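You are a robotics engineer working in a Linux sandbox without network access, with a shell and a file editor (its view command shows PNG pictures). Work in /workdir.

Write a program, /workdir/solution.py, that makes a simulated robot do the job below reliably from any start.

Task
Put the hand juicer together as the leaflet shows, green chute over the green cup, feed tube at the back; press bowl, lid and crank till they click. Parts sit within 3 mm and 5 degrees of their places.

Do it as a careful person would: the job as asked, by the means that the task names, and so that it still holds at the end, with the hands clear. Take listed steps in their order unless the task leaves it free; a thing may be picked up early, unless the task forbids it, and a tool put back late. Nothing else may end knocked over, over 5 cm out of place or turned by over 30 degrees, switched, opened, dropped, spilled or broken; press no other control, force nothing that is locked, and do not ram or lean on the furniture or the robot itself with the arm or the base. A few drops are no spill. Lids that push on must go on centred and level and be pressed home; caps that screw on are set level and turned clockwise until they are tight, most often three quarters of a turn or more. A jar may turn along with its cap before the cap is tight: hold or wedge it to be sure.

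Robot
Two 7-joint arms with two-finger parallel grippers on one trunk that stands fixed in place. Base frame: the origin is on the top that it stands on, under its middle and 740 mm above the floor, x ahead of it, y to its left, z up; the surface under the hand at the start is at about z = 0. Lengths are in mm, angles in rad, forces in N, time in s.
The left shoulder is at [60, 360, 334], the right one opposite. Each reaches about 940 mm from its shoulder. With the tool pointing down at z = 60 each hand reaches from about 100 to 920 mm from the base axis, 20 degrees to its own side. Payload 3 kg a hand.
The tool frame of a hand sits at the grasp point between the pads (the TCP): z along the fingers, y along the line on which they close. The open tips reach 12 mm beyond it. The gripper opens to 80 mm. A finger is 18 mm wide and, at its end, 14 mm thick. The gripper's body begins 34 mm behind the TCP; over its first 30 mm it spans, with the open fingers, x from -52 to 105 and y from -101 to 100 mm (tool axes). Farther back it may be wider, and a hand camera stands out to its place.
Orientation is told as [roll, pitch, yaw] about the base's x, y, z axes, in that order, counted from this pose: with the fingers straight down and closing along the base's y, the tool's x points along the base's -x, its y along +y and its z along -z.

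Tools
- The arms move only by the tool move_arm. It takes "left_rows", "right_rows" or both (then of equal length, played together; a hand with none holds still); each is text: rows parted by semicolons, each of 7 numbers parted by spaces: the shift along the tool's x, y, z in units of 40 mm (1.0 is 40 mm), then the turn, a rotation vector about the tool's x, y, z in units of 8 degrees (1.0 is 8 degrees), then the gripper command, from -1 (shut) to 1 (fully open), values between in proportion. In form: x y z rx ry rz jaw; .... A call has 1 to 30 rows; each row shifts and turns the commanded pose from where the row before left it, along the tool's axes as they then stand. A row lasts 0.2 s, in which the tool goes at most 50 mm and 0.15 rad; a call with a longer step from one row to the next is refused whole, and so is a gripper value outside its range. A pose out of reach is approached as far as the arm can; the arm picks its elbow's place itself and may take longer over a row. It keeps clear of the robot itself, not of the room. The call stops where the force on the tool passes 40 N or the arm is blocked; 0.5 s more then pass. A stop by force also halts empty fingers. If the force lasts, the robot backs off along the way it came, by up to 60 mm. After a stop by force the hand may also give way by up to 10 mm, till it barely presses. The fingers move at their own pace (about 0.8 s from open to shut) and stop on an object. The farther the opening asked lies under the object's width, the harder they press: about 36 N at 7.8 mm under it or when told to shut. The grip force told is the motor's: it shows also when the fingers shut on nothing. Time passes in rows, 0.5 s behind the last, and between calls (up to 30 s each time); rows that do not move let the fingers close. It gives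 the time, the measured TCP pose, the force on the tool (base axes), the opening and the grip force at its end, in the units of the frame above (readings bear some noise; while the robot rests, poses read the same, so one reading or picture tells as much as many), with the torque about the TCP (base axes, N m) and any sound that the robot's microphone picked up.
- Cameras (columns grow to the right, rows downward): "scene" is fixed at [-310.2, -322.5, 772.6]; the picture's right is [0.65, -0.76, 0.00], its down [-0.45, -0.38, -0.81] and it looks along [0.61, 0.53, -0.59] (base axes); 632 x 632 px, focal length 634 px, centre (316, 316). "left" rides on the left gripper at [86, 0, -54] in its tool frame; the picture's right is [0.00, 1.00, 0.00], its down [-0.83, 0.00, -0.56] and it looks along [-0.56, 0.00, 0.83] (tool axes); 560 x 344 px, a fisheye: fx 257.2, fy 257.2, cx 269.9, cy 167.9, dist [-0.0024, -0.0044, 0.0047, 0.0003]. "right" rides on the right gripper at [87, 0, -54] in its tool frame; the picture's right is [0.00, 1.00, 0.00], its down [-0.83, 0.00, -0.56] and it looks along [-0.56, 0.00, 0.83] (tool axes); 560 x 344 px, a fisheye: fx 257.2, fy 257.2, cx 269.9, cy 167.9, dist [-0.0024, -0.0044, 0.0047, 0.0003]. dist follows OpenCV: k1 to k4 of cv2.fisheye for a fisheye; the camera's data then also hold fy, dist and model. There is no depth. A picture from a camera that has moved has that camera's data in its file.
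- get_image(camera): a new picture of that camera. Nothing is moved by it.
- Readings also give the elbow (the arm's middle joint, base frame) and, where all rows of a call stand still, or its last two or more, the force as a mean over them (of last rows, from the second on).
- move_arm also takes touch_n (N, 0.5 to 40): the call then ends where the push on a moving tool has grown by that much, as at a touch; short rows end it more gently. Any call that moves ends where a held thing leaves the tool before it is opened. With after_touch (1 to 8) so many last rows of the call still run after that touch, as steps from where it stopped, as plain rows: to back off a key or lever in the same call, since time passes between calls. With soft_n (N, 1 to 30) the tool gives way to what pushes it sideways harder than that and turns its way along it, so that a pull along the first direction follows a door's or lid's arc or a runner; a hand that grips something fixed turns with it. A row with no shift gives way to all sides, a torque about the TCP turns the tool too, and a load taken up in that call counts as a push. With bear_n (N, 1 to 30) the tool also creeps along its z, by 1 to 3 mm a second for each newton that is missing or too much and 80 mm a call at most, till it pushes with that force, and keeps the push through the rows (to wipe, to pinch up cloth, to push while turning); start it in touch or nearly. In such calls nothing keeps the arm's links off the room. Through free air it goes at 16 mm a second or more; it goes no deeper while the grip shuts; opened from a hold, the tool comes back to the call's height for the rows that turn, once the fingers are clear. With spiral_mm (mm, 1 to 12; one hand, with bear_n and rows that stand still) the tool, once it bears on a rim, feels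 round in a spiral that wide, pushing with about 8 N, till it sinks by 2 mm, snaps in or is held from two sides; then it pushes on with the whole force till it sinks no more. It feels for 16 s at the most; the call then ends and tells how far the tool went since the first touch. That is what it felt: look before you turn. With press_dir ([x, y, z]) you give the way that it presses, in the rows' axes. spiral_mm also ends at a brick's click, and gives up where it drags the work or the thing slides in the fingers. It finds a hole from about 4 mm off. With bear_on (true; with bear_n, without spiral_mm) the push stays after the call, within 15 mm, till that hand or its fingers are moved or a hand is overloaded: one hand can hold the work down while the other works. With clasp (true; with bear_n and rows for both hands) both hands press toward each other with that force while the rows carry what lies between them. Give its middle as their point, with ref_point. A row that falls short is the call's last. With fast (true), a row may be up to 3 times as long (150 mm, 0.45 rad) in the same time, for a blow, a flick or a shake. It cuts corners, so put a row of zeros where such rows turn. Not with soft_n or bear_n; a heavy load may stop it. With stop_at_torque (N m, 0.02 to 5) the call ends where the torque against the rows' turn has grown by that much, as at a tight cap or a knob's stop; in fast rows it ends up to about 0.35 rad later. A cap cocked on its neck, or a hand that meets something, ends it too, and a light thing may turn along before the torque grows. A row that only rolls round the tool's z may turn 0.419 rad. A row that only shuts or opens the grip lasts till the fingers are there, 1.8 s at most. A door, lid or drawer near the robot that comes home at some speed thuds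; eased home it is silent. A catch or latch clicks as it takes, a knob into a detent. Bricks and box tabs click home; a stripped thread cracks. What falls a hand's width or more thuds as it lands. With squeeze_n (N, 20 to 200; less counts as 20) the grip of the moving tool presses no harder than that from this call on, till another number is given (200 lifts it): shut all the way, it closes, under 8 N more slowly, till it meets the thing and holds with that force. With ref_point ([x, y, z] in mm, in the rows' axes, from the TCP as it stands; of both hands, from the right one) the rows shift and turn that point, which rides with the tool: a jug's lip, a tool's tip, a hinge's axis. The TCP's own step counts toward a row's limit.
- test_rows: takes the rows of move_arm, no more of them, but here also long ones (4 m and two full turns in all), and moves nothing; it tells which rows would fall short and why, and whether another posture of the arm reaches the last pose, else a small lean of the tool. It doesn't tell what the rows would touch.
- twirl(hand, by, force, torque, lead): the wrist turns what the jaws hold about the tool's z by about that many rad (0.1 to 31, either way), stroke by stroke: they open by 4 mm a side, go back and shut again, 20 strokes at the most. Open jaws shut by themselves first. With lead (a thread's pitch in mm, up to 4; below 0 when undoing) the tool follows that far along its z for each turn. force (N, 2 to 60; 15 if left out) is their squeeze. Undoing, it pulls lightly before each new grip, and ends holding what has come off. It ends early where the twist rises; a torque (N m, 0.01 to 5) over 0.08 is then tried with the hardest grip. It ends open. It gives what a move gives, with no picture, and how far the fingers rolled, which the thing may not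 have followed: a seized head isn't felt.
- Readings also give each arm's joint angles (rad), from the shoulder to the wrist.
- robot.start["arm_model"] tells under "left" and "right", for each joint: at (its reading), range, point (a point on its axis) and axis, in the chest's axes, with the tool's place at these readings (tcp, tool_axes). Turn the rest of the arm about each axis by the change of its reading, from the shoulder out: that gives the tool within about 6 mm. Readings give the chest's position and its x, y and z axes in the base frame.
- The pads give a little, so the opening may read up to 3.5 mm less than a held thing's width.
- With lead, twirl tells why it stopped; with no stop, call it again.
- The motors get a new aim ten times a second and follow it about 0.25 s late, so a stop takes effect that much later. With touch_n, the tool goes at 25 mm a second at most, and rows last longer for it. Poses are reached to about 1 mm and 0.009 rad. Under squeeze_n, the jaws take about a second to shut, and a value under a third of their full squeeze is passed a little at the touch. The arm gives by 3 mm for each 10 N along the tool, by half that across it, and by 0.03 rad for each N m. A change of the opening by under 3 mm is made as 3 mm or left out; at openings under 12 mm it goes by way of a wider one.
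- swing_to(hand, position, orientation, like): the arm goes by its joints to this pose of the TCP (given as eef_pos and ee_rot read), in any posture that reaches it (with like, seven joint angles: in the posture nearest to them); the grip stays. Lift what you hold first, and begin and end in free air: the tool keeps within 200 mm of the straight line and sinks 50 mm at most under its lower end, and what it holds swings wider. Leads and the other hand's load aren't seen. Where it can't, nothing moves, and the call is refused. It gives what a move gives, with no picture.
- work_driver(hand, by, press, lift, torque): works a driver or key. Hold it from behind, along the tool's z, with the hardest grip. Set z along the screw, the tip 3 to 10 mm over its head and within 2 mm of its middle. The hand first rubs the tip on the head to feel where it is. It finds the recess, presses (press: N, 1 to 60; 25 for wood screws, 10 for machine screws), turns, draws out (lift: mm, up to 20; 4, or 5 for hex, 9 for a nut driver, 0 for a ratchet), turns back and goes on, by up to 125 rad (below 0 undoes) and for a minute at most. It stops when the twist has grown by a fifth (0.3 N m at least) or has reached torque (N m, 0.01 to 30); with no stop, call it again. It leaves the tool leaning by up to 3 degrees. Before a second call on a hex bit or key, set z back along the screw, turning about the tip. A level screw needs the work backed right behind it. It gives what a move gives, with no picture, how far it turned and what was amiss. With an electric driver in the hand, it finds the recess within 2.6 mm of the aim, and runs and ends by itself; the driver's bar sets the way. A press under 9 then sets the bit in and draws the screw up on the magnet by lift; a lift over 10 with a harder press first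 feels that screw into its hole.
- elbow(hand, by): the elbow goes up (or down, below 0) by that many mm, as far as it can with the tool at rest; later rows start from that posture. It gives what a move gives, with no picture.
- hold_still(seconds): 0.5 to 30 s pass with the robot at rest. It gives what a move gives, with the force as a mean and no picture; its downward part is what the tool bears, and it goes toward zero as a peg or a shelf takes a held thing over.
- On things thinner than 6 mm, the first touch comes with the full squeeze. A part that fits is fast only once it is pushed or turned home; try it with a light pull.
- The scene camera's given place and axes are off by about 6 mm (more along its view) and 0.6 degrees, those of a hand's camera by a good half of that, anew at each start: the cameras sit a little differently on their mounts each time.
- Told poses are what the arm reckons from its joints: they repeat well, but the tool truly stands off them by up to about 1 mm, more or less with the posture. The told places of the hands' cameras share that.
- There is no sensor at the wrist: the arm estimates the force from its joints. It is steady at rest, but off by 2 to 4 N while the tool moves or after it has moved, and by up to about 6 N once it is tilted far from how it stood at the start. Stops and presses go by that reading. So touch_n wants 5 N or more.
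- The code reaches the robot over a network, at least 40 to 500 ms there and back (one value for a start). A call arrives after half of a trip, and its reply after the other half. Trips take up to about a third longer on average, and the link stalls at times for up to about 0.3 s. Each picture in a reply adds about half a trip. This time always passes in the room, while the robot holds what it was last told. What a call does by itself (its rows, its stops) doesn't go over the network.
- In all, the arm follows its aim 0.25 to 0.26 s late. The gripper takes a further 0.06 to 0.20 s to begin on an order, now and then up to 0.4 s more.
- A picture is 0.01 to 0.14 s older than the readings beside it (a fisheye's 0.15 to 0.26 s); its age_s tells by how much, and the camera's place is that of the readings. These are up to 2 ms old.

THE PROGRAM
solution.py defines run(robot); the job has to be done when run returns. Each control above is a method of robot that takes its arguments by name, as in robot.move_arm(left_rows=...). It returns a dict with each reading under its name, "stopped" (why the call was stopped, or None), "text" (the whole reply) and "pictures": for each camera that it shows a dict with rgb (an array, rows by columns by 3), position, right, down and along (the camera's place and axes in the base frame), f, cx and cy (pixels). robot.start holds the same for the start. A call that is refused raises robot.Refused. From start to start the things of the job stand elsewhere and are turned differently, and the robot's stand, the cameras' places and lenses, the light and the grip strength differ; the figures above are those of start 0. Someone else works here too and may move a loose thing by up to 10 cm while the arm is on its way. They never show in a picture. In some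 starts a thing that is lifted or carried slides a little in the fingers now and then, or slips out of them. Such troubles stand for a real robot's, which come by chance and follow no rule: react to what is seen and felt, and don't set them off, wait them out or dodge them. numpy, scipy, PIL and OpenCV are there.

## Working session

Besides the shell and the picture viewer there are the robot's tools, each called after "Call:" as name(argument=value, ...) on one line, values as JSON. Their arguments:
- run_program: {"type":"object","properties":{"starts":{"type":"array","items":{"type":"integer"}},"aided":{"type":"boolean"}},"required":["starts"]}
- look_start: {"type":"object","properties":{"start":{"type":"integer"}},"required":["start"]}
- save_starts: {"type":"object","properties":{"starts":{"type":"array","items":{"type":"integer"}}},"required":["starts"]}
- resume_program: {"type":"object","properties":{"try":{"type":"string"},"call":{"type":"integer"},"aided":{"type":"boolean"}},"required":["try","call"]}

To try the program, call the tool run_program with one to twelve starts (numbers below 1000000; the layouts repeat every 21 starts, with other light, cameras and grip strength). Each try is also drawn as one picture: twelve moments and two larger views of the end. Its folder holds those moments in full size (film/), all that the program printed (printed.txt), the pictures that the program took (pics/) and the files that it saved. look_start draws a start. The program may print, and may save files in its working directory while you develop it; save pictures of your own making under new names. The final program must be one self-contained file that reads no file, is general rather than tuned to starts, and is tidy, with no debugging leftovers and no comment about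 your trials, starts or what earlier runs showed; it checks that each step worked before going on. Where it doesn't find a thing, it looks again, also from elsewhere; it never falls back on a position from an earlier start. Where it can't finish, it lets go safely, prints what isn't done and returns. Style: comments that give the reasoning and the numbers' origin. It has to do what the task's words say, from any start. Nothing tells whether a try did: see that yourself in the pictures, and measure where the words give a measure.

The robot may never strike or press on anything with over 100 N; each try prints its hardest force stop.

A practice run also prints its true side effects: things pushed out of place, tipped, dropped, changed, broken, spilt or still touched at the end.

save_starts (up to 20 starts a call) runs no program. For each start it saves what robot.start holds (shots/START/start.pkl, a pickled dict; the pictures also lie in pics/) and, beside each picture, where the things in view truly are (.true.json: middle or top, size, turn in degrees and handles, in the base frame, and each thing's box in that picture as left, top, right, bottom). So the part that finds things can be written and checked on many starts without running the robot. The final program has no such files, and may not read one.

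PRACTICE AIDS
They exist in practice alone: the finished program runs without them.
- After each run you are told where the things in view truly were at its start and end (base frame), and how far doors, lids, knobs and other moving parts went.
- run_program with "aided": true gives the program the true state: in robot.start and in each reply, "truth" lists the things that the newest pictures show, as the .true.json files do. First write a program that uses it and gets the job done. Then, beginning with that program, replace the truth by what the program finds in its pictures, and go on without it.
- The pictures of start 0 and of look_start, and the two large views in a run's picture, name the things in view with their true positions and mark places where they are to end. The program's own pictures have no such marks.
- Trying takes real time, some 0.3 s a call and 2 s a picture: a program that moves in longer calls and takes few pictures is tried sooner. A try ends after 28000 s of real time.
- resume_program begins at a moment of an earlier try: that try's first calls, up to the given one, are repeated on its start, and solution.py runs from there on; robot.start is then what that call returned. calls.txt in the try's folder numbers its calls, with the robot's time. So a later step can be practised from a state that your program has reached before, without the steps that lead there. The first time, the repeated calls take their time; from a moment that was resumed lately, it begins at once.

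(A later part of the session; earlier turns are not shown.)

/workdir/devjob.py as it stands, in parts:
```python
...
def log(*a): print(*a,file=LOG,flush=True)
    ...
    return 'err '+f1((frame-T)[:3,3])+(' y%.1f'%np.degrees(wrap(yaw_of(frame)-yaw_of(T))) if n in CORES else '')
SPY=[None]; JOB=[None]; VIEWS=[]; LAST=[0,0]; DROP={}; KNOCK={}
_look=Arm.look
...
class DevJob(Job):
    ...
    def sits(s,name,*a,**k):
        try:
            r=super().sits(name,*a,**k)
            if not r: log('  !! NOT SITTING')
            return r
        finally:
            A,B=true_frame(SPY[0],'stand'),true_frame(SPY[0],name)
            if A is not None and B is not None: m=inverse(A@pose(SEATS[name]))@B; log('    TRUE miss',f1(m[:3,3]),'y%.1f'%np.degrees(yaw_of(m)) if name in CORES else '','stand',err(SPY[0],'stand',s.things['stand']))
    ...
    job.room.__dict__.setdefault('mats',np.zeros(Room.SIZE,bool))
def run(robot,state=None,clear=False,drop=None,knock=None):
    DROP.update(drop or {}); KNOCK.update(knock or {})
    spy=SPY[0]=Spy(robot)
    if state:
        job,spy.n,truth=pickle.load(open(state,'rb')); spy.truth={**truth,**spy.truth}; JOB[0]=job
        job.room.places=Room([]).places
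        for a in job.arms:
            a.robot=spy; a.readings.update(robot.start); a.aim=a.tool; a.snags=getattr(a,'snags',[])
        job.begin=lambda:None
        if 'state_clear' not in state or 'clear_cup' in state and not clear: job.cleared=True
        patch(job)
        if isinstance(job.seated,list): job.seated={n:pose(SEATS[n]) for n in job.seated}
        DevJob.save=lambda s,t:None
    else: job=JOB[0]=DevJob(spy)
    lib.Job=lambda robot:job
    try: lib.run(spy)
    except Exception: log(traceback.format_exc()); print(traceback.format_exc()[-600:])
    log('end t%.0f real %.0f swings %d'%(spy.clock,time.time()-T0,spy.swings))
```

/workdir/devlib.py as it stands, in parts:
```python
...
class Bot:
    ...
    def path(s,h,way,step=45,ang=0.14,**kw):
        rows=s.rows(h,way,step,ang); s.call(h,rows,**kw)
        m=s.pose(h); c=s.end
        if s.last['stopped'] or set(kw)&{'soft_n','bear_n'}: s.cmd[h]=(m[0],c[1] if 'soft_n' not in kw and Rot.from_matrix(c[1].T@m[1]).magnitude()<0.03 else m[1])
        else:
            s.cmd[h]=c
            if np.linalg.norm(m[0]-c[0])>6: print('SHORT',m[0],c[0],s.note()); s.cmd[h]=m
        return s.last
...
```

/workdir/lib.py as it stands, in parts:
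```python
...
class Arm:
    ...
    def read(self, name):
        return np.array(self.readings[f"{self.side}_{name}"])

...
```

```bash
cd /workdir && sed -n 330,570p src/i_job.py
```

```text
    def mind_neighbours(self, name, view):
        """Makes sure that the things round about are still there: else one may be in the hand's way."""
        for other in SEARCH_ORDER[1:]:
            if other in {name, *self.seated, *self.trusted} or length(self.middle(other) - view.tool[:3, 3]) > 280:
                continue
            if view.shows(apply(self.things[other], SHAPES[other].points[::8]), self.others(other)).mean() > 0.9:
                if sighting([view], other, self.things[other], 3, self.others(other)).merit < LEAST_MERIT:
                    self.lost.add(other)
                    raise Setback(f"the {other} isn't where it was")

    # -- Planning ---------------------------------------------------------------------------------

    def seat(self, name, things=None):
        """Where a part comes to rest on the juicer. things stands in for the room's, here and below."""
        return (things or self.things)["stand"] @ pose(SEATS[name] + PROUD.get(name, 0) * UP)

    def by_then(self, name, things=None):
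        """Where the things will be when a part's turn has come."""
        earlier = {other: self.seat(other, things) for other in itertools.takewhile(name.__ne__, SEATS)}
        return (things or self.things) | earlier

    def spot(self, name, frame, **options):
        return Spot(self.room, self.arms, name, frame, **options)

    def seat_spot(self, name, things=None):
        spot = self.spot(name, self.seat(name, things), leaving=True, grips=GRIPS[name], things=self.by_then(name, things))
        spot.is_seat = True
        return spot

    def within_reach(self, hold, slack):
        """Asks the robot whether an arm can get to a hold, and to the places slack mm round it."""
        self.use(hold.arm)
        round_about = [shifted(hold.tool, slack * heading(bearing)) for bearing in spread(0, 2 * np.pi, 1.6)[1:]]
        return hold.arm.reaches([*self.route(hold.arm, shifted(hold.tool, HIGH_LOOK * UP)), hold.tool, *round_about])

    def plan(self, start, goal):
        """The best carry that the robot agrees it can reach, or None."""
        doubted = set()
        for _ in range(60):
            carry = Carry(start, goal, self.busy)
            if carry.cost == np.inf:
                break
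            for hold in (carry.last, carry.first):
                # A close look will shift the hold by a few mm, so one that is only just within reach is put off.
                key = hold.spot, hold.arm, hold.grip, hold.pick
                if not (hold.spot.is_held or key in doubted or self.within_reach(hold, 6)):
                    doubted.add(key)
                    hold.put_off(1.5 if self.within_reach(hold, 0) else np.inf)
                    break
            else:
                return carry
        return None

    def set_aside(self, name, limit=np.inf):
        """Moves a part into the open, to where it can be taken in a way that suits its seat, if both
        carries together cost less than limit. Returns whether it did."""
        start, seat = self.spot(name, self.things[name]), self.seat_spot(name)
        choices = []
        for place in self.room.open_places(name, 4) if start.cost + seat.cost < limit else ():
            for frame in restings(name, place):
                onward = Carry(self.spot(name, frame, things=self.by_then(name)), seat).cost
                if onward < limit:
                    stop = self.spot(name, frame, leaving=True)
                    choices.append((Carry(start, stop).cost + onward, stop))
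            if any(cost < AWKWARD + 1 for cost, _ in choices):
                break
        for cost, stop in sorted(choices, key=lambda choice: choice[0])[:4]:
            if cost < limit and (carry := self.plan(start, stop)):
                self.carry_out(carry)
                self.confirm(name, [carry.last.arm.look()], 4)
                return True
        return False

    def with_stand(self, stand):
        """The poses of the juicer's pieces, with the stand at a given pose."""
        return {"stand": stand} | {name: stand @ frame for name, frame in self.seated.items()}

    def hardship(self, names, stand):
        """How hard the juicer alone, with its stand at a given pose, makes it to get at parts and at their
        seats. A seat counts double, as a part can be taken in more ways than it can be put."""
        juicer = self.with_stand(stand)
        return sum(min(self.spot(name, self.things[name], things=juicer).cost + 2 * self.seat_spot(name, juicer).cost,
                       4 * AWKWARD) for name in names)

    def make_room(self, name):
        """Shifts the stand, if that helps a part along and its spindle is still free to lift it by.
        Returns whether it did."""
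        if "bowl" in self.seated:
            return False
        stand = self.things["stand"]
        home, rest = stand @ inverse(self.strayed), self.things.keys() - self.with_stand(stand).keys()
        tops = self.room.widened(self.room.heights(things={other: self.things[other] for other in rest}))[1]
        goals = [yawed(yaw_of(home) + turn, home[:3, 3] * (1, 1, 0) + STRAY_MM * heading(bearing))
                 for turn in spread(-STRAY_RAD, STRAY_RAD, 0.21) for bearing in spread(0, 2 * np.pi, 0.8)[1:]]
        goals = [goal for goal in goals if self.room.depth(tops, apply(goal, self.room.clouds["stand"])) < 1]
        # What helps this part mustn't block the others.
        goals = sorted(goals, key=lambda goal: self.hardship([name], goal))[:6]
        goal = min([stand, *goals], key=lambda goal: self.hardship(self.undone(), goal) + 2 * (goal is not stand))
        stop = self.spot("stand", goal, leaving=True, things=self.things | self.with_stand(goal))
        if goal is stand or not (carry := self.plan(self.spot("stand", stand), stop)):
            return False
        self.take(carry.first)
        arm, tool = carry.first.arm, goal @ inverse(self.held)
        arm.move(shifted(arm.aim, 12 * UP), shifted(tool, 12 * UP), step=3)
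        arm.move(shifted(tool, -3 * UP), step=2, touch_n=TOUCH)
        self.let_go()
        self.strayed = inverse(home) @ goal
        self.things.update(self.with_stand(self.things["stand"]))
        self.cleared = False
        self.check_stand([arm.look()])
        return True

    # -- Taking and putting -----------------------------------------------------------------------

    def grasp(self, hold, frame):
        """Shuts the jaws on a part that has the given pose. Returns whether they have it."""
        arm = hold.arm
        arm.grip(0, squeeze_n=hold.grip.squeeze)
        if not hold.grip.holds(arm.width):
            arm.grip(hold.grip.opening)
            return False
        # The jaws have pulled the part into their middle.
        held = inverse(arm.tool) @ frame
        self.hold, self.held = hold, shifted(held, (0, -apply(held, (hold.local @ hold.pivot)[:3, 3])[1], 0))
        return True

    def take(self, hold):
        """Goes down to a part, with two looks on the way, and grips it."""
        arm, name, grip = hold.arm, hold.name, hold.grip

        def tool(height=0.0):
            return shifted(above_table(self.things[name] @ hold.local, grip.opening), height * UP)

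        arm.opening = grip.opening
        views = []
        # A fallen part may lie on something, and only a look from another side tells how high it is.
        if tilt_of(self.things[name]) > 0.1 and self.step_aside(arm, tool(HIGH_LOOK), hold.spot.maps, 70):
            views.append(arm.look())
        self.travel(arm, tool(HIGH_LOOK))
        for height, lower, doubt in ((HIGH_LOOK, LOW_LOOK, 3), (LOW_LOOK, 0, 1.5)):
            views.append(arm.look())
            self.confirm(name, views, doubt)
            if height == HIGH_LOOK:
                self.mind_neighbours(name, views[-1])
            if length(apply(tool(), BODY) - apply(hold.tool, BODY)).max() > 5:
                if Spot(self.room, [arm], name, self.things[name], grips=[grip]).costs[arm, grip][hold.pick] > hold.cost + 1:
                    raise Setback(f"the {name} lies otherwise than it seemed")
            arm.move(tool(height), tool(lower), touch_n=TOUCH)
            miss = (arm.tool - tool(lower))[:3, 3]
            if length(miss[:2]) > 4 or miss[2] > 2.2:
                arm.snags.append(tool())
                raise Setback(f"the hand didn't get down to the {name}")
        if name == "crank" and grip not in GRIPS[name]:
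            # Its height is in doubt by a few mm, and it would spring out of too shallow a grip. So the
            # fingertips go on till they touch what it lies on, or are 10 mm past its middle.
            arm.move(above_table(tool(grip.reach - 10), grip.opening), step=2, touch_n=TOUCH)
        if not self.grasp(hold, self.things[name]):
            arm.snags.append(tool())
            raise Setback(f"the grip on the {name} failed")
        return views[-1]

    def unpeg(self, before):
        """Draws the crank off its peg on the draining board. It hangs askew there, and so it may jam and
        take the board along. before is a view from LOW_LOOK above the grasp."""
        arm, crank = self.hold.arm, self.things["crank"]
        for share in (1, 0.5, 1.5):
            tool = crank @ about(12 * UP, [(0, share * np.arcsin(crank[2, 0]), 0)])[0] @ inverse(self.held)
            arm.move(tool, shifted(tool, LOW_LOOK * UP), step=4)
            # A board that has come along fills much more of the picture than before.
            if arm.look().share_of("blue") < 1.3 * before.share_of("blue") + 0.005:
                return
            arm.move(tool, step=4, touch_n=TOUCH)
        self.let_go()
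        raise Setback("the crank sticks to its peg")

    def in_hand(self):
        """Looks how the part sits in the hand, and returns that view. The pads fix it but for sliding along them."""
        hold, shape = self.hold, SHAPES[self.hold.name]
        view = hold.arm.look()
        if not hold.grip.holds(hold.arm.width):
            raise Setback(f"the {hold.name} has slipped out")
        # The jaws drag the bowl and the lid round a little as they shut. A round part's turn can't be told.
        turns = {"bowl": (0.03, 0.05), "lid": (0.03, 0.05), "crank": (0.01, 0.05)}.get(hold.name, (0.004, 0.004))
        # A disc, or a wall pinched by the pads' corners, may also tip toward one of the pads.
        tip = 0.15 if hold.name in THREADED else 0.06 if hold.grip.width < 4 else 0.002
        best, margin = Fit([view], shape, self.held, [0.7, 0.3, 0.6, 0.002, 0.01, turns[0]], hold.pivot, carried=True), 0.08
        # It may have slid, and if that doesn't explain the picture, have swivelled between the pads.
        for swivel in (0, 0.25, -0.25, 0.5, -0.5):
            if not swivel or best.score < 0.6:
                frame = moved_by(self.held, hold.pivot, [0, 0, 0, 0, swivel, 0])
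                fit = Fit([view], shape, frame, [4, 0.3, 4, tip, 0.12, turns[1]], hold.pivot, carried=True)
                if fit.score > best.score + margin:
                    best, margin = fit, 0.04
        self.held = best.frame
        self.hold = hold.swivelled(inverse(self.held))
        view.load = [(shape, view.tool @ self.held)]
        return view

    def hand_over(self, carry):
        """Passes the held part to the other hand."""
        giver, taker, name = carry.first.arm, carry.passed.arm, carry.first.name
        self.travel(giver, carry.offer)
        giver.move(carry.offer)
        self.in_hand()
        frame = giver.aim @ self.held
        tool, taker.opening = frame @ carry.passed.local, carry.passed.grip.opening
        taken = (self.approach(taker, drawn_back(tool, STANDOFF))
                 and taker.move(drawn_back(tool, STANDOFF), drawn_back(tool, 50), step=15)
                 and taker.move(tool, touch_n=TOUCH) and self.grasp(carry.passed, frame))
        empty, opening = (giver, carry.first.grip.opening) if taken else (taker, taker.opening)
        empty.grip(opening)
        if length((empty.tool - tool)[:3, 3]) < STANDOFF:
            empty.move(drawn_back(empty.aim, STANDOFF), step=15)
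        self.use(self.hold.arm)
        if not taken:
            taker.snags += [tool, carry.last.tool]
            raise Setback(f"the {name} didn't pass to the other hand")

    def let_go(self):
        hold, self.hold = self.hold, None
        self.things[hold.name] = hold.arm.tool @ self.held
        hold.arm.grip(hold.grip.opening)
        hold.arm.move(shifted(hold.arm.aim, 70 * UP))

    def sight_goal(self, spot):
        """Looks at the held part and at where it is to go."""
        arm, view = self.hold.arm, self.in_hand()
        if not spot.is_seat or self.locate_juicer([view], self.near("stand", MOVED)):
            return
        # The part may hide the juicer, or the juicer have been moved out of the picture.
        above = shifted(arm.aim, 70 * UP)
        if not self.step_aside(arm, above, spot.maps, 130):
            arm.move(shifted(above, 60 * UP))
        view = self.in_hand()
        arm.move(shifted(above, (arm.aim - above)[2, 3] * UP))
        if not self.locate_juicer([view], self.near("stand", MOVED)):
            arm.snags.append(shifted(above, -70 * UP))
            self.lost.add("stand")
            raise Setback("the stand isn't where it was")

    def put(self, last):
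```

```bash
cd /workdir && sed -n 570,800p src/i_job.py
```

```text
    def put(self, last):
        """Lowers the held part till it is in the given hold, and lets go once it is down."""
        arm, name, gap, spot = last.arm, last.name, last.grip.gap, last.spot
        spin = 0 if name in CORES else yaw_of(last.local @ self.held)

        def tool(height, aside=0.0):
            goal = (self.seat(name) if spot.is_seat else spot.frame) @ yawed(spin)
            return above_table(shifted(goal @ inverse(self.held), height * UP + aside), arm.width)

        def left_to_go():
            return (arm.tool - tool(0))[2, 3]

        self.travel(arm, tool(spot.entry + 12, spot.detour))
        self.sight_goal(spot)
        if spot.is_seat and (length((self.seat(name) - spot.frame)[:3, 3]) > 10 or self.hold.pick[0] != last.pick[0]):
            if not (onward := self.plan(self.hold.taken(), self.seat_spot(name))):
                raise Setback(f"the stand has moved, or the {name} in the hand")
            return self.put(onward.last)
        lowest, enough = (gap, THREADED[name]) if spot.is_seat and name in THREADED else (gap - 3.5, gap + 1)
        # Squashed by the jaws, the ring's bore needs a push to pass the shoulder.
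        push = 14 if spot.is_seat and name == "ring" else TOUCH
        for tried, aside in enumerate(FEELING if spot.is_seat and not spot.detour.any() else FEELING[:1]):
            # The camera's errors cancel best where the part is close to its seat.
            if tried or left_to_go() > spot.entry + 35:
                arm.move(shifted(arm.aim, (spot.entry + 12 - left_to_go()) * UP) if tried else tool(spot.entry + 12, spot.detour))
                self.sight_goal(spot)
            arm.move(tool(spot.entry + 8, aside + spot.detour))
            if spot.detour.any():
                arm.move(tool(spot.entry + 4, spot.detour), tool(spot.entry + 4), touch_n=TOUCH)
            # A stop takes 0.25 s, so the stretch where the part may meet a rim is gone at 10 mm a second.
            if arm.move(tool(max(spot.entry - 8, lowest), aside), step=2, touch_n=push) and spot.entry - 8 > lowest:
                arm.move(tool(lowest, aside), step=STEP_MM if push == TOUCH else 2, touch_n=push)
            # A part that stops a few mm short time after time, or on the bare table, just hangs askew.
            if left_to_go() < max(enough, min(enough + 2 * tried, 8) if spot.is_seat else 8):
                return self.let_go()
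        arm.snags.append(tool(0))
        raise Setback(f"the {name} doesn't go down into its place")

    def put_down(self):
        """Frees the hand after a failed carry: the part goes back, or else to an open place."""
        arm, name = self.hold.arm, self.hold.name
        frames = [self.things[name], *(frame for place in self.room.open_places(name, 3) for frame in restings(name, place))]
        for frame in frames:
            arm.grip(0)
            if not self.hold.grip.holds(arm.width):
                break
            spot = self.spot(name, frame, leaving=True)
            if (spot.entry < 12 or frame is frames[0]) and (back := self.plan(self.hold.taken(), spot)):
                with contextlib.suppress(Setback):
                    return self.put(back.last)
        else:
            arm.move(shifted(arm.aim, -arm.aim[2, 3] * UP), touch_n=TOUCH)
        self.let_go()
        self.lost.add(name)
        self.tumbled.add(name)
        self.shaken = True

    def carry_out(self, carry):
        name, frame = carry.first.name, carry.first.spot.frame
        view = self.take(carry.first)
        try:
            if name == "crank" and tilt_of(frame) < FALLEN and 6 < frame[2, 3] < 30:
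                self.unpeg(view)
            if carry.passed:
                self.hand_over(carry)
            self.put(carry.last)
        except Setback:
            if self.hold:
                self.put_down()
            raise

    def sits(self, name, views, leeway=1.9):
        """Whether pictures show a part in its place on the juicer. Of the 3 mm by which it may be off, some
        are kept for the pictures' errors."""
        shape = SHAPES[name]
        if not self.locate_juicer(views, self.near("stand", MOVED), [(shape, self.things[name])]):
            return False
        seat, turn = self.seat(name), 0.05 if name in CORES else 1e-4
        # A guided part can hardly be off to the side, but it may be stuck too high.
        doubts = [3, 3, 0.7, 0.005, 0.005, turn] if name in UNGUIDED else [0.8, 0.8, 4, 0.02, 0.02, turn]
        fit = Fit(views, shape, seat, doubts, others=self.others(name))
        if fit.score < SURE_SCORE:
            return False
        self.things[name] = fit.frame
        miss = inverse(seat) @ fit.frame
        if length(miss[:2, 3]) > leeway or abs(miss[2, 3]) > 3 or length(rotvec(miss)) > 0.06:
            return False
        aside = miss[:3, 3] * (1, 1, 0) * (name in UNGUIDED)
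        self.seated[name] = yawed(yaw_of(miss), SEATS[name] + aside + PROUD.get(name, 0) * UP)
        return True

    def press(self, name):
        """Pushes a part down with the fingertips till it clicks."""
        push = PRESSES[name]
        spot = self.spot(name, self.things[name], grips=[push])
        if not (carry := self.plan(spot, spot)):
            raise Setback(f"there is no way to press the {name}")
        arm = carry.first.arm
        arm.opening = push.opening
        self.travel(arm, shifted(carry.first.tool, 25 * UP))
        self.check_stand([arm.look()])
        if length((self.things[name] - spot.frame)[:3, 3]) > 10:
            raise Setback("the stand has moved")
        tool = self.things[name] @ carry.first.local
        # These clips take about 20 N and lock where they are as they snap, so a brisk push seats them deepest.
        # The late stop adds some 15 N to it. At 3 mm for each 10 N, the arm's give is part of the way.
        for force, step in ((22, 5), (33, 1.5)):
            arm.move(shifted(tool, 6 * UP))
            arm.move(shifted(tool, -24 * UP), touch_n=force, step=step)
            arm.move(shifted(tool, 6 * UP))
            if any(arm.clicked for arm in self.arms):
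                self.seated[name][2, 3] = SEATS[name][2]
                return
        raise Setback(f"the {name} doesn't click")

    # -- The leaflet's steps ----------------------------------------------------------------------

    def clear_the_way(self):
        """Sees to it that no part will be hard to take or to put once the juicer has grown."""
        for name in self.undone():
            if self.hardship([name], self.things["stand"]) > AWKWARD + 1:
                self.make_room(name)
        for name in reversed(self.undone()):
            direct = Carry(self.spot(name, self.things[name], things=self.by_then(name)), self.seat_spot(name)).cost
            if direct > AWKWARD:
                self.set_aside(name, direct - 1)
        self.cleared = True

    def bring(self, name):
        """Gets a part to its seat, or at least one move nearer to it."""
        if name == "clear cup" and self.things["sieve"][2, 3] > 40:
            # The sieve is still in the cup, and hides it from the camera and the fingers.
            self.things[name] = self.things["sieve"] @ pose(np.subtract(SEATS[name], SEATS["sieve"]))
            if self.set_aside("sieve"):
                return
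        if length((self.things[name] - self.seat(name))[:3, 3]) < 8 and self.sits(name, two(self.looks_at(name))):
            return
        start, seat = self.spot(name, self.things[name]), self.seat_spot(name)
        if carry := self.plan(start, seat):
            for arm in self.arms:
                arm.clicked = False
            self.carry_out(carry)
            if self.sits(name, [carry.last.arm.look()]):
                return
            # It gets a second look, and may turn out to be cocked.
            self.tumbled.add(name)
            self.shaken = name == "sieve"
            raise Setback(f"the {name} doesn't seem to sit in its place")
        # The seat is out of reach, or the part needs another grasp, or something is in the hand's way.
        if not (seat.cost > AWKWARD and self.make_room(name) or self.set_aside(name)
                or any(map(self.set_aside, self.hindrances(name))) or self.make_room(name)):
            self.room.doubt_round(name)
            self.lost.add(name)
            raise Setback(f"there is no way to take the {name}")

    def hindrances(self, name):
        """The fewest loose parts without which a hand could get at both a part and its seat."""
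        ends = np.array([self.middle(name), self.seat(name)[:3, 3]])
        loose = sorted(SEATS.keys() - {name, *self.seated}, key=lambda other: length(self.middle(other) - ends).min())
        for group in itertools.chain(*(itertools.combinations(loose[:4], count) for count in (1, 2, 4))):
            rest = {other: frame for other, frame in self.things.items() if other not in group}
            spots = self.spot(name, self.things[name], things=rest), self.seat_spot(name, rest)
            if Carry(*spots).cost < np.inf or self.spot(name, self.things[name]).cost == np.inf > spots[0].cost:
                return group
        return ()

    def inspect(self):
        """Makes sure that the cups and the sieve, which nothing holds, haven't been knocked out of place.
        A sieve that sits vouches for the cup under it."""
        for name in self.seated.keys() & {"green cup", "sieve" if "sieve" in self.seated else "clear cup"}:
            looks = self.looks_at(name)
            self.check_stand(views := two(looks))
            del self.seated[name]
            # One poor pair of pictures is no reason to take the juicer apart again.
            if not (self.sits(name, views, 2.5) or self.sits(name, two(looks), 2.5)):
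                print(f"The {name} has been knocked out of place.")
                self.lost.add(name)
                self.tumbled.add(name)
                if name == "sieve":
                    del self.seated["clear cup"]
        self.shaken = False

    def undone(self):
        """The parts that aren't home yet, in the leaflet's order."""
        return [name for name, (_, _, height) in SEATS.items() if name not in self.seated or self.seated[name][2, 3] > height]

    def advance(self, name):
        """Does the next thing that a part needs."""
        (self.press if name in self.seated else self.bring)(name)
        # The cups are checked before the bowl's outlets cover them, and at the very end.
        self.shaken |= self.undone()[:1] in ([], ["bowl"]) and name not in self.undone()

    def work(self):
        moves = collections.Counter()
        while self.undone() or self.shaken:
            name = (self.undone() or ["juicer"])[0]
            moves[name] += 1
            if moves[name] > PATIENCE:
                raise Setback(f"the {name} has been tried too often")
            try:
                self.recover()
                if not self.cleared:
                    self.clear_the_way()
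                elif self.shaken:
                    self.inspect()
                else:
                    self.advance(name)
            except Setback as setback:
                print(f"Trying again, as {setback}.")

    def finish(self):
        with contextlib.suppress(Setback):
            for arm in self.arms:
                self.park(arm)


def run(robot):
    job = Job(robot)
    try:
        job.begin()
        job.work()
    except Setback as setback:
        print(f"Stopped, as {setback}. Not done: {', '.join(job.undone()) or 'the last check'}.")
    job.finish()
```

```bash
cd /workdir && ls runs/036_start176/*.pkl | grep state; python3 - <<'E'
import re
t=open('devjob.py').read()
t=t.replace("DROP={}; KNOCK={}","DROP={}; KNOCK={}; FAKE={}")
t=t.replace("""        try:
            r=super().sits(name,*a,**k)""","""        if FAKE.get(name): FAKE[name]-=1; log('  FAKE not sitting',name); return False
        try:
            r=super().sits(name,*a,**k)""")
t=t.replace("knock=None):\n    DROP","knock=None,fake=None):\n    FAKE.update(fake or {}); DROP")
open('devjob.py','w').write(t)
E
```

```text
runs/036_start176/state_auger.pkl
runs/036_start176/state_bowl.pkl
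runs/036_start176/state_cage.pkl
runs/036_start176/state_clear83.pkl
runs/036_start176/state_clear_cup.pkl
runs/036_start176/state_crank.pkl
runs/036_start176/state_green_cup.pkl
runs/036_start176/state_inspect186.pkl
runs/036_start176/state_inspect457.pkl
runs/036_start176/state_lid.pkl
runs/036_start176/state_pusher.pkl
runs/036_start176/state_ring.pkl
runs/036_start176/state_sieve.pkl
runs/036_start176/state_strainer.pkl
runs/036_start176/state_washer.pkl
```

```bash
cd /workdir && cat > solution.py <<'E'
import sys; sys.path.insert(0,'/workdir')
import devjob
def run(robot): devjob.run(robot,'/workdir/runs/036_start176/state_inspect457.pkl',fake={'green cup':3,'sieve':2})
E
```

```text
(no output)
```

Call:
resume_program(try="036_start176", call=457, aided=true)

```text
start 176: the program ran to its end; ended at 2033 s after 927 calls; force stops 0; side effects: none; picture: runs/039_start176/film.png
truly, at the start (base frame, mm): juicer stand middle [363.0, 117.0, 58.0], turned -95.0 degrees; clear juice cup middle [347.0, -70.0, 26.0], turned 19.0 degrees; green pulp cup middle [393.0, -150.0, 26.0], turned -93.0 degrees; pip sieve middle [217.0, -123.0, 9.0], turned 34.0 degrees; orange sealing ring middle [478.0, 115.0, 20.0], turned -90.0 degrees; green wiper cage middle [306.0, 355.0, 26.0], turned -81.0 degrees; steel strainer middle [149.0, 49.0, 31.0], turned -88.0 degrees; brown auger middle [232.0, -43.0, 48.0], turned -76.0 degrees; white thrust washer middle [478.0, 40.0, 20.0], turned -90.0 degrees; green pusher middle [572.0, -257.0, 16.0], turned 10.0 degrees; juicing bowl middle [575.0, 367.0, 23.0], turned -91.0 degrees; juicer lid middle [185.0, 212.0, 26.0], turned -149.0 degrees; crank middle [478.0, -71.0, 39.0], turned -90.0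 degrees; leaflet middle [643.0, 53.0, 133.0], turned -91.0 degrees; large white ring middle [458.0, -278.0, 20.0], turned -90.0 degrees; large white ring middle [458.0, -342.0, 20.0], turned -90.0 degrees
truly, at the end (base frame, mm): juicer stand middle [363.0, 117.0, 58.0], turned -95.0 degrees; clear juice cup middle [370.0, 203.0, 38.0], turned 149.0 degrees; green pulp cup middle [356.0, 31.0, 38.0], turned -127.0 degrees; pip sieve middle [369.0, 202.0, 63.0], turned 90.0 degrees; green wiper cage middle [364.0, 117.0, 116.0], turned -100.0 degrees; steel strainer middle [362.0, 117.0, 121.0], turned -62.0 degrees; brown auger middle [363.0, 117.0, 146.0], turned -96.0 degrees; green pusher middle [389.0, 116.0, 176.0], turned 51.0 degrees; juicing bowl middle [363.0, 116.0, 109.0], turned -95.0 degrees; juicer lid middle [363.0, 117.0, 152.0], turned -94.0 degrees; crank middle [359.0, 76.0, 204.0], turned -96.0 degrees; leaflet middle [642.0, -550.0, 133.0], turned -90.0 degrees; large white ring middle [458.0, -342.0, 20.0], turned -90.0 degrees; small white ring middle [393.0, -342.0, 20.0], turned -90.0 degrees
The green cup has been knocked out of place.
The sieve has been knocked out of place.
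Trying again, as the grip on the clear cup failed.
Trying again, as there is no way to take the green cup.
Trying again, as there is no way to take the green cup.
Trying again, as there is no way to take the green cup.
Trying again, as there is no way to take the green cup.
Trying again, as there is no way to take the green cup.
Trying again, as there is no way to take the green cup.
Trying again, as there is no way to take the green cup.
Trying again, as there is no way to take the green cup.
Trying again, as there is no way to take the green cup.
Trying again, as there is no way to take the green cup.
Trying again, as there is no way to take the green cup.
Trying again, as there is no way to take the green cup.
Trying again, as there is no way to take the green cup.
Trying again, as there is no way to take the green cup.
Trying again, as there is no way to take the green cup.
Trying again, as there is no way to take the green cup.
Stopped, as the green cup has been tried too often. Not done: green cup, sieve.
```

```bash
cd /workdir && python3 sm.py 39 | cut -c1-3000; grep -v "^    fit" runs/039_start176/log.txt | cut -c1-180 | head -70; sed -n 1,175p src/g_room.py
```

```text
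039_start176: | inspect#457 {FAKE not sitting green cup} {FAKE not sitting green cup} {FAKE not sitting sieve} {FAKE not sitting sieve} {refind green cup [8, 9] True 357 33 61 tilt 3.1 err 1.5 2.0 -2.5 m0.35/0.48 13s} {refind sieve [10, 11] False 12s} <#563 79.5   swung> {refind sieve [28, 29] True 258 -343 4 tilt 0.0 err -111.1 -544.8 -49.8 m0.33/0.41 48s} | clear c#614 sits[30,0.32 !!NOT SITTING R 0.6/0.6 m0.30(v32) {refind clear cup [32] True 371 201 14 tilt 0.0 err 1.1 -1.9 2.3 m0.30/0.41 0s} m0.35(v33) !!the grip on the clear cup failed | clear c#642 sits[34,0.47 | green c#652 {no plan} !!there is no way to take the green cup {refind green cup [36, 37] True 357 33 61 tilt 3.1 err 1.5 2.4 -2.4 m0.32/0.44 14s} | green c#663 {no plan} !!there is no way to take the green cup {refind green cup [38, 39] False 14s} {refind green cup [56, 57] True 357 32 63 tilt 3.1 err 0.9 1.4 -0.7 m0.21/0.32 50s} | green c#755 {no plan} !!there is no way to take the green cup {refind green cup [58, 59] False 15s} {refind green cup [76, 77] True 357 33 63 tilt 3.1 err 0.7 1.5 -1.1 m0.23/0.34 68s} | green c#847 {no plan} !!there is no way to take the green cup {refind green cup [78, 79] False 14s} <#888 79.5   swung> {refind green cup [96, 97] True 357 32 63 tilt 3.1 err 0.7 1.2 -0.8 m0.25/0.35 53s} | green c#939 {no plan} !!there is no way to take the green cup {refind green cup [98, 99] False 14s} {refind green cup [116, 117] True 356 32 63 tilt 3.1 err 0.0 1.2 -1.3 m0.23/0.34 52s} | green c#1031 {no plan} !!there is no way to take the green cup {refind green cup [118, 119] True 357 33 62 tilt 3.1 err 1.4 1.6 -1.4 m0.27/0.38 14s} | green c#1041 {no plan} !!there is no way to take the green cup {refind green cup [120, 121] True 357 33 62 tilt 3.1 err 1.5 2.1 -2.0 m0.32/0.45 14s} | green c#1052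 {no plan} !!there is no way to take the green cup {refind green cup [122, 123] False 14s} <#1093 79.5   swung> {refind green cup [140, 141] True 356 32 63 tilt 3.1 err -0.0 1.3 -0.9 m0.21/0.32 56s} | green c#1144 {no plan} !!there is no way to take the green cup {refind green cup [142, 143] False 18s} <#1185 79.5   swung> {refind green cup [160, 161] True 356 32 63 tilt 3.1 err 0.1 1.3 -0.9 m0.23/0.35 59s} | green c#1236 {no plan} !!there is no way to take the green cup {refind green cup [162, 163] True 357 32 63 tilt 3.1 err 1.3 1.3 -1.0 m0.27/0.39 15s} | green c#1246 {no plan} !!there is no way to take the green cup {refind green cup [164, 165] True 357 33 62 tilt 3.1 err 1.4 2.2 -1.8 m0.32/0.43 13s} | green c#1257 {no plan} !!there is no way to take the green cup {refind green cup [166, 167] False 13s} {refind green cup [184, 185] True 356 32 63 tilt 3.1 err -0.0 1.4 -1.4 m0.26/0.35 57s} | green c#1349 {no plan} !!there is no way to take the green cup {refind green cup [186, 187] True 358 32 64 tilt 3.1 err 1.6 1.4 -0.4 m0.28/0.39 22s} | green c#1359 {no plan} !!there is no way to take the green cup {refind green cup [188, 189] True 357 33 62 tilt 3.1 err 1.5 1.8 -1.9 m0.3
== inspect call 457 t0 real 34
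  FAKE not sitting green cup
  FAKE not sitting green cup
  FAKE not sitting sieve
  FAKE not sitting sieve
  refind green cup [8, 9] True 357 33 61 tilt 3.1 err 1.5 2.0 -2.5 m0.35/0.48 13s
  refind sieve [10, 11] False 12s
      #563 t710 swing l 253 8 320 dq 0.36 w 79.5   swung
  refind sieve [28, 29] True 258 -343 4 tilt 0.0 err -111.1 -544.8 -49.8 m0.33/0.41 48s
== clear cup call 614 t758 real 265
  !! NOT SITTING
    TRUE miss -0.3 -0.5 0.1  stand err 0.4 0.5 0.1 y0.3
  plan clear cup right grip 0 cost 2.6 lean 0.55 0.55 to 370 203 12
    sight confirm clear cup [32] merit 0.30 score 0.41 at 371.0 201.0 14.4 step 0.1 -2.8 2.7 err 1.0 -2.0 2.3
  refind clear cup [32] True 371 201 14 tilt 0.0 err 1.1 -1.9 2.3 m0.30/0.41 0s
    sight confirm clear cup [32] merit 0.38 score 0.51 at 372.0 203.7 16.1 step 0.8 2.5 1.7 err 2.0 0.7 4.0
      #637 t819 r {'touch_n': 6.0} pos 372.1 205.0 103.2 F 0.6 -0.5 -1.3 w 69.4   []
    sight confirm clear cup [32, 33] merit 0.35 score 0.44 at 372.7 205.2 19.5 step 0.7 1.7 3.4 err 2.7 2.2 7.4
      #640 t823 r {'touch_n': 6.0} pos 372.5 206.8 65.9 F 1.0 -1.5 -0.2 w 69.4   []
      #641 t825 r {'squeeze_n': 20} pos 372.5 206.7 65.8 F 0.8 -1.4 -0.3 w 56.3   []
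  !! the grip on the clear cup failed
== clear cup call 642 t826 real 318
    TRUE miss -0.3 -0.5 0.1  stand err 1.3 0.2 0.5 y0.2
== green cup call 652 t834 real 329
  no plan
  !! there is no way to take the green cup
  refind green cup [36, 37] True 357 33 61 tilt 3.1 err 1.5 2.4 -2.4 m0.32/0.44 14s
== green cup call 663 t850 real 360
  no plan
  !! there is no way to take the green cup
  refind green cup [38, 39] False 14s
  refind green cup [56, 57] True 357 32 63 tilt 3.1 err 0.9 1.4 -0.7 m0.21/0.32 50s
== green cup call 755 t976 real 523
  no plan
  !! there is no way to take the green cup
  refind green cup [58, 59] False 15s
  refind green cup [76, 77] True 357 33 63 tilt 3.1 err 0.7 1.5 -1.1 m0.23/0.34 68s
== green cup call 847 t1111 real 732
  no plan
  !! there is no way to take the green cup
  refind green cup [78, 79] False 14s
      #888 t1198 swing l 253 8 320 dq 0.42 w 79.5   swung
  refind green cup [96, 97] True 357 32 63 tilt 3.1 err 0.7 1.2 -0.8 m0.25/0.35 53s
== green cup call 939 t1247 real 933
  no plan
  !! there is no way to take the green cup
  refind green cup [98, 99] False 14s
  refind green cup [116, 117] True 356 32 63 tilt 3.1 err 0.0 1.2 -1.3 m0.23/0.34 52s
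== green cup call 1031 t1381 real 1119
  no plan
  !! there is no way to take the green cup
  refind green cup [118, 119] True 357 33 62 tilt 3.1 err 1.4 1.6 -1.4 m0.27/0.38 14s
== green cup call 1041 t1420 real 1164
  no plan
  !! there is no way to take the green cup
  refind green cup [120, 121] True 357 33 62 tilt 3.1 err 1.5 2.1 -2.0 m0.32/0.45 14s
== green cup call 1052 t1448 real 1210
  no plan
  !! there is no way to take the green cup
  refind green cup [122, 123] False 14s
      #1093 t1522 swing l 253 8 320 dq 0.37 w 79.5   swung
  refind green cup [140, 141] True 356 32 63 tilt 3.1 err -0.0 1.3 -0.9 m0.21/0.32 56s
== green cup call 1144 t1570 real 1420
  no plan
  !! there is no way to take the green cup
  refind green cup [142, 143] False 18s
      #1185 t1662 swing l 253 8 320 dq 0.37 w 79.5   swung
  refind green cup [160, 161] True 356 32 63 tilt 3.1 err 0.1 1.3 -0.9 m0.23/0.35 59s
== green cup call 1236 t1712 real 1659
  no plan
# ---------------------------------------------------------------------------------------------
# The room

# The wall behind the leaflets is too bare to be matched in pictures; it stands this far ahead.
BACK_WALL = 745.0
# The heights of the leaflets, which are the tallest things on the bench, of the auger, which is the
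# tallest loose part, and of the draining board.
TALLEST, TALLEST_PART, BOARD = 270.0, 95.0, 11.0


def depth_points(first, second):
    """Points on everything that two views, one beside the other, both show within 560 mm."""
    eye, across = first.camera[:3, 3], second.camera[:3, 3] - first.camera[:3, 3]
    along = unit(np.cross(across, first.camera[:3, 1]))
    axes = np.array([unit(across), np.cross(along, unit(across)), along])
    focal, columns, rows = 240, np.arange(-470, 370), np.arange(-190, 190)
    rays = np.dstack([*np.meshgrid(columns / focal, rows / focal), np.ones((len(rows), len(columns)))]) @ axes
    pixels = [view.project(view.camera[:3, 3] + rays) for view in (first, second)]
    matcher = cv2.StereoSGBM_create(0, 112, 5, 600, 3600, 1, 31, 12, 150, 1, cv2.STEREO_SGBM_MODE_HH)
    shifts = matcher.compute(*(np.uint8(sample(view.smooth, at)) for view, at in zip((first, second), pixels))) / 16
    points = eye + rays * (focal * length(across) / np.maximum(shifts, 1))[..., None]
    sound = (length(points - eye) < 560) & first.frames(pixels[0], 6)
    for view in (first, second):
        sound[sound] = ~view.behind_hand(points[sound], 5)
    return points[ndimage.binary_erosion(sound, iterations=2)]


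class Room:
    """A map of heights over the bench: the juicer's parts from their shapes, all else from stereo pictures."""

    CELL, CORNER, SIZE = 2.0, np.array([-200, -620]), (520, 820)
    # mm by which the map is widened. The first is for the fingers, the second for the rest of the arm;
    # coming within the others only counts against a pose.
    MARGINS = (2, 4, 10, 20)

    def __init__(self, feet):
        self.feet = feet
        self.things = {}
        self.clouds = {name: shape.cloud(2.5) for name, shape in SHAPES.items()}
        self.places = lattice(*(self.CORNER[k] + self.CELL * (np.arange(self.SIZE[k]) + 0.5) for k in (0, 1)), [0])
        self.places = self.places.reshape(*self.SIZE, 3)
        # Till it has been seen, all of the bench counts as taken.
        self.fixed = np.full(self.SIZE, TALLEST, np.float32)
        self.bare = self.covered = self.mats = np.zeros(self.SIZE, bool)

    def cells(self, points):
        return tuple(np.clip((points[..., k] - self.CORNER[k]) / self.CELL, 0, self.SIZE[k] - 1).astype(int) for k in (0, 1))

    def tops(self, points, blank=0.0):
        """The highest of the points in each cell."""
        heights = np.full(self.SIZE, blank, np.float32)
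        np.maximum.at(heights, self.cells(points), points[:, 2])
        return heights

    def footprint(self, names, margin):
        """The cells within margin of some things."""
        covered = np.zeros(self.SIZE, np.uint8)
        for name in names:
            covered[self.cells(apply(self.things[name], self.clouds[name]))] = 1
        return cv2.dilate(np.uint8(ndimage.binary_fill_holes(cv2.dilate(covered, disc(1)))), disc(int(margin / self.CELL))) > 0

    def warmth(self, view):
        """log(red / blue) of each cell as a view shows it."""
        pixels = view.project(self.places + BOARD * UP)
        return np.where(view.frames(pixels, 10), sample(view.tones[..., 1] - view.tones[..., 2], pixels), np.nan)

    def learn_ground(self, views):
        """Tells flat things by their colour, counted from that of the wood round the stand: the other
        kits' grey mats are bluer by about 0.45, the draining board by 0.9."""
        warmth = np.array([self.warmth(view) for view in views])
        warmth -= np.nanmedian(warmth[:, length(self.places - self.things["stand"][:3, 3]) < 300])
        self.bare = ndimage.binary_closing((np.abs(warmth) < 0.22).sum(0) > 2, iterations=2)
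        wood = self.places[self.bare & (length(self.places - self.things["stand"][:3, 3]) < 300)][::10]
        for mount in {view.mount for view in views}:
            tones = [sample(view.tones, view.project(wood[view.shows(wood)])) for view in views if view.mount is mount]
            mount.cast[1:] = (np.median(np.vstack(tones), 0) - WOOD)[1:]
        # The board is over 60 mm wide and the mats over 110 mm; no part hides that much wood but the stand.
        others = np.uint8(~self.bare & ~self.footprint(["stand"], 14))
        self.covered, self.mats = (cv2.morphologyEx(others, cv2.MORPH_OPEN, disc(size)) > 0 for size in (7, 23))

    def homeliness(self, point):
        """How likely a place is for a part of this kit: they lie round their stand, and not on a mat."""
        apart = length(point - self.things["stand"][:3, 3]) if "stand" in self.things else 0
        return (1 - 0.6 * self.mats[self.cells(point)]) / (1 + (apart / 650) ** 6)

    def learn_heights(self, views):
        """Maps all but the juicer's parts and the arms from views that come in pairs."""
        clouds = [depth_points(*pair) for pair in zip(views[::2], views[1::2])]
        maps = np.sort([cv2.dilate(self.tops(cloud[cloud[:, 2] < 330], -1000), disc(2)) for cloud in clouds], 0)
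        # A false match makes a speck in mid air, which no second pair bears out.
        heights = np.where(maps[-2] > -1000, maps[-2], maps[-1])
        unseen = heights == -1000
        # Matching smears a thing over its surroundings, the lower the farther out.
        heights[self.footprint(self.things, 12) | self.footprint(self.things, 32) & (heights < 42)] = 0
        for foot in self.feet:
            heights[length(self.places - foot) < 140] = 0
        # Of the mast, only its foot and bracket belong on the map.
        heights = np.where(self.places[..., 0] < 120, np.minimum(heights, 135), heights)
        # What is hidden is taken to be like its surroundings, and behind a leaflet as tall as its top.
        heights = heights[tuple(ndimage.distance_transform_edt(heights == -1000, return_indices=True)[1])]
        behind = np.maximum.accumulate((heights > 100) & (self.places[..., 0] > 500))
        heights = np.maximum(heights, np.maximum.accumulate(behind * np.where(unseen, TALLEST, heights)))
        # Matching errs by up to 20 mm on bare wood, by up to 45 mm in specks of a few square cm (60 cells),
        # and by any amount in smaller ones.
        patches, count = ndimage.label(heights > 24)
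        sizes, peaks = np.bincount(patches.ravel()), ndimage.maximum(heights, patches, range(count + 1))
        is_speck = (sizes < 60) & (peaks < 45) | (sizes < 25) & (peaks < TALLEST_PART)
        flat = BOARD * (self.covered & ~self.footprint(self.things.keys() - {"ring", "washer", "crank"}, 14))
        # Matching also blunts thin tops by about 10 mm.
        self.fixed = np.where((patches > 0) & ~is_speck[patches], heights + 10, flat).astype(np.float32)

    def buried(self, name, frame):
        """The share of a part that would lie inside what is on the map, deeper than the map errs."""
        points = apply(frame, self.clouds[name][::5])
        return (self.fixed[self.cells(points)] > points[:, 2] + 15).mean()

    def detour(self, name, frame):
        """The shift that takes a cup or the sieve out from under the outlets, once the bowl is on the stand."""
        apart = (frame - self.things["bowl"])[:3, 3]
        if name not in UNGUIDED or apart[2] > -10:
            return np.zeros(3)
        # The chute is 74 mm long, and the sieve 57 mm wide.
        return unit(apart * (1, 1, 0)) * max(110 - length(apart[:2]), 0)

    def doubt_round(self, name):
        """Wipes what is low off the map round a part. It may be the part's own smear, and a hand that
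        meets something there stops at the touch."""
        smear = self.footprint([name], 45) & (self.fixed < TALLEST_PART + 10)
        self.fixed[smear] = BOARD * self.covered[smear]

    def heights(self, without=None, things=None):
        clouds = [apply(frame, self.clouds[name]) for name, frame in (things or self.things).items() if name != without]
        return np.maximum(self.fixed, self.tops(np.vstack([*clouds, np.empty((0, 3))])))

    def open_places(self, name, count):
        """Places on the bare table, well apart, with the most room for a thing and for the hand round it."""
        free = self.bare & (self.heights(without=name) == 0) & (self.places[..., 0] > 120)
        for foot in self.feet:
            free &= length(self.places - foot) > 230
        room = ndimage.distance_transform_edt(free) * self.CELL
        places, room = self.places[room > SHAPES[name].reach + 5], room[room > SHAPES[name].reach + 5]
        merits = np.minimum(room, 110) - 0.15 * length(places - self.things["stand"][:3, 3])
        return places[distinct(places, merits, count, 90)]

    def widened(self, heights):
        return [cv2.dilate(heights, disc(int(margin / self.CELL))) for margin in self.MARGINS]

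    def depth(self, tops, points):
        """By how much each set of points has to rise to lie above a map."""
        return np.maximum(tops[self.cells(points)] - points[..., 2], 0).max(-1)

    def gaps(self, points):
        """How far points stay outside the room that the robot keeps free round its arms' feet, waists and
        shoulders and round its mast."""
        girth = np.interp(points[..., 2], (130, 150, 220, 260), (98, 72, 72, 100))
        return np.min([length(points[..., :2] - foot[:2]) - girth for foot in self.feet] + [length(points[..., :2]) - 35], 0)

    def crowding(self, maps, fingers, body):
        """For many sets of points on the fingers and on the rest of the arm: how cramped they are,
        and infinity where they can't come straight down to their place."""
        points = np.concatenate([fingers, body], 1)
        cells, heights = self.cells(points), points[..., 2]
        is_body, is_hand = (np.arange(points.shape[1]) >= fingers.shape[1],
                            np.arange(points.shape[1]) < fingers.shape[1] + len(BODY))
        below = [widened[cells] for widened in maps]
        gaps = np.minimum(self.gaps(points), BACK_WALL - points[..., 0])
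        # The robot swings its forearm clear of itself where it can, and is asked about that later.
        blocked = (heights < np.where(is_body, below[1] + 3, below[0] - 2 * (below[0] == BOARD))) | is_hand & (gaps < -8) | (points[..., 0] > BACK_WALL)
        cost = 0
        for margin, tops in zip(self.MARGINS[1:], below[1:]):
            close = (tops > 0) & (heights < tops + margin / 2) | (gaps < margin) | is_body & (heights < margin)
            cost = cost + np.sqrt(close.sum(1)) * 0.5 / margin
        return np.where(blocked.any(1), np.inf, cost)
```

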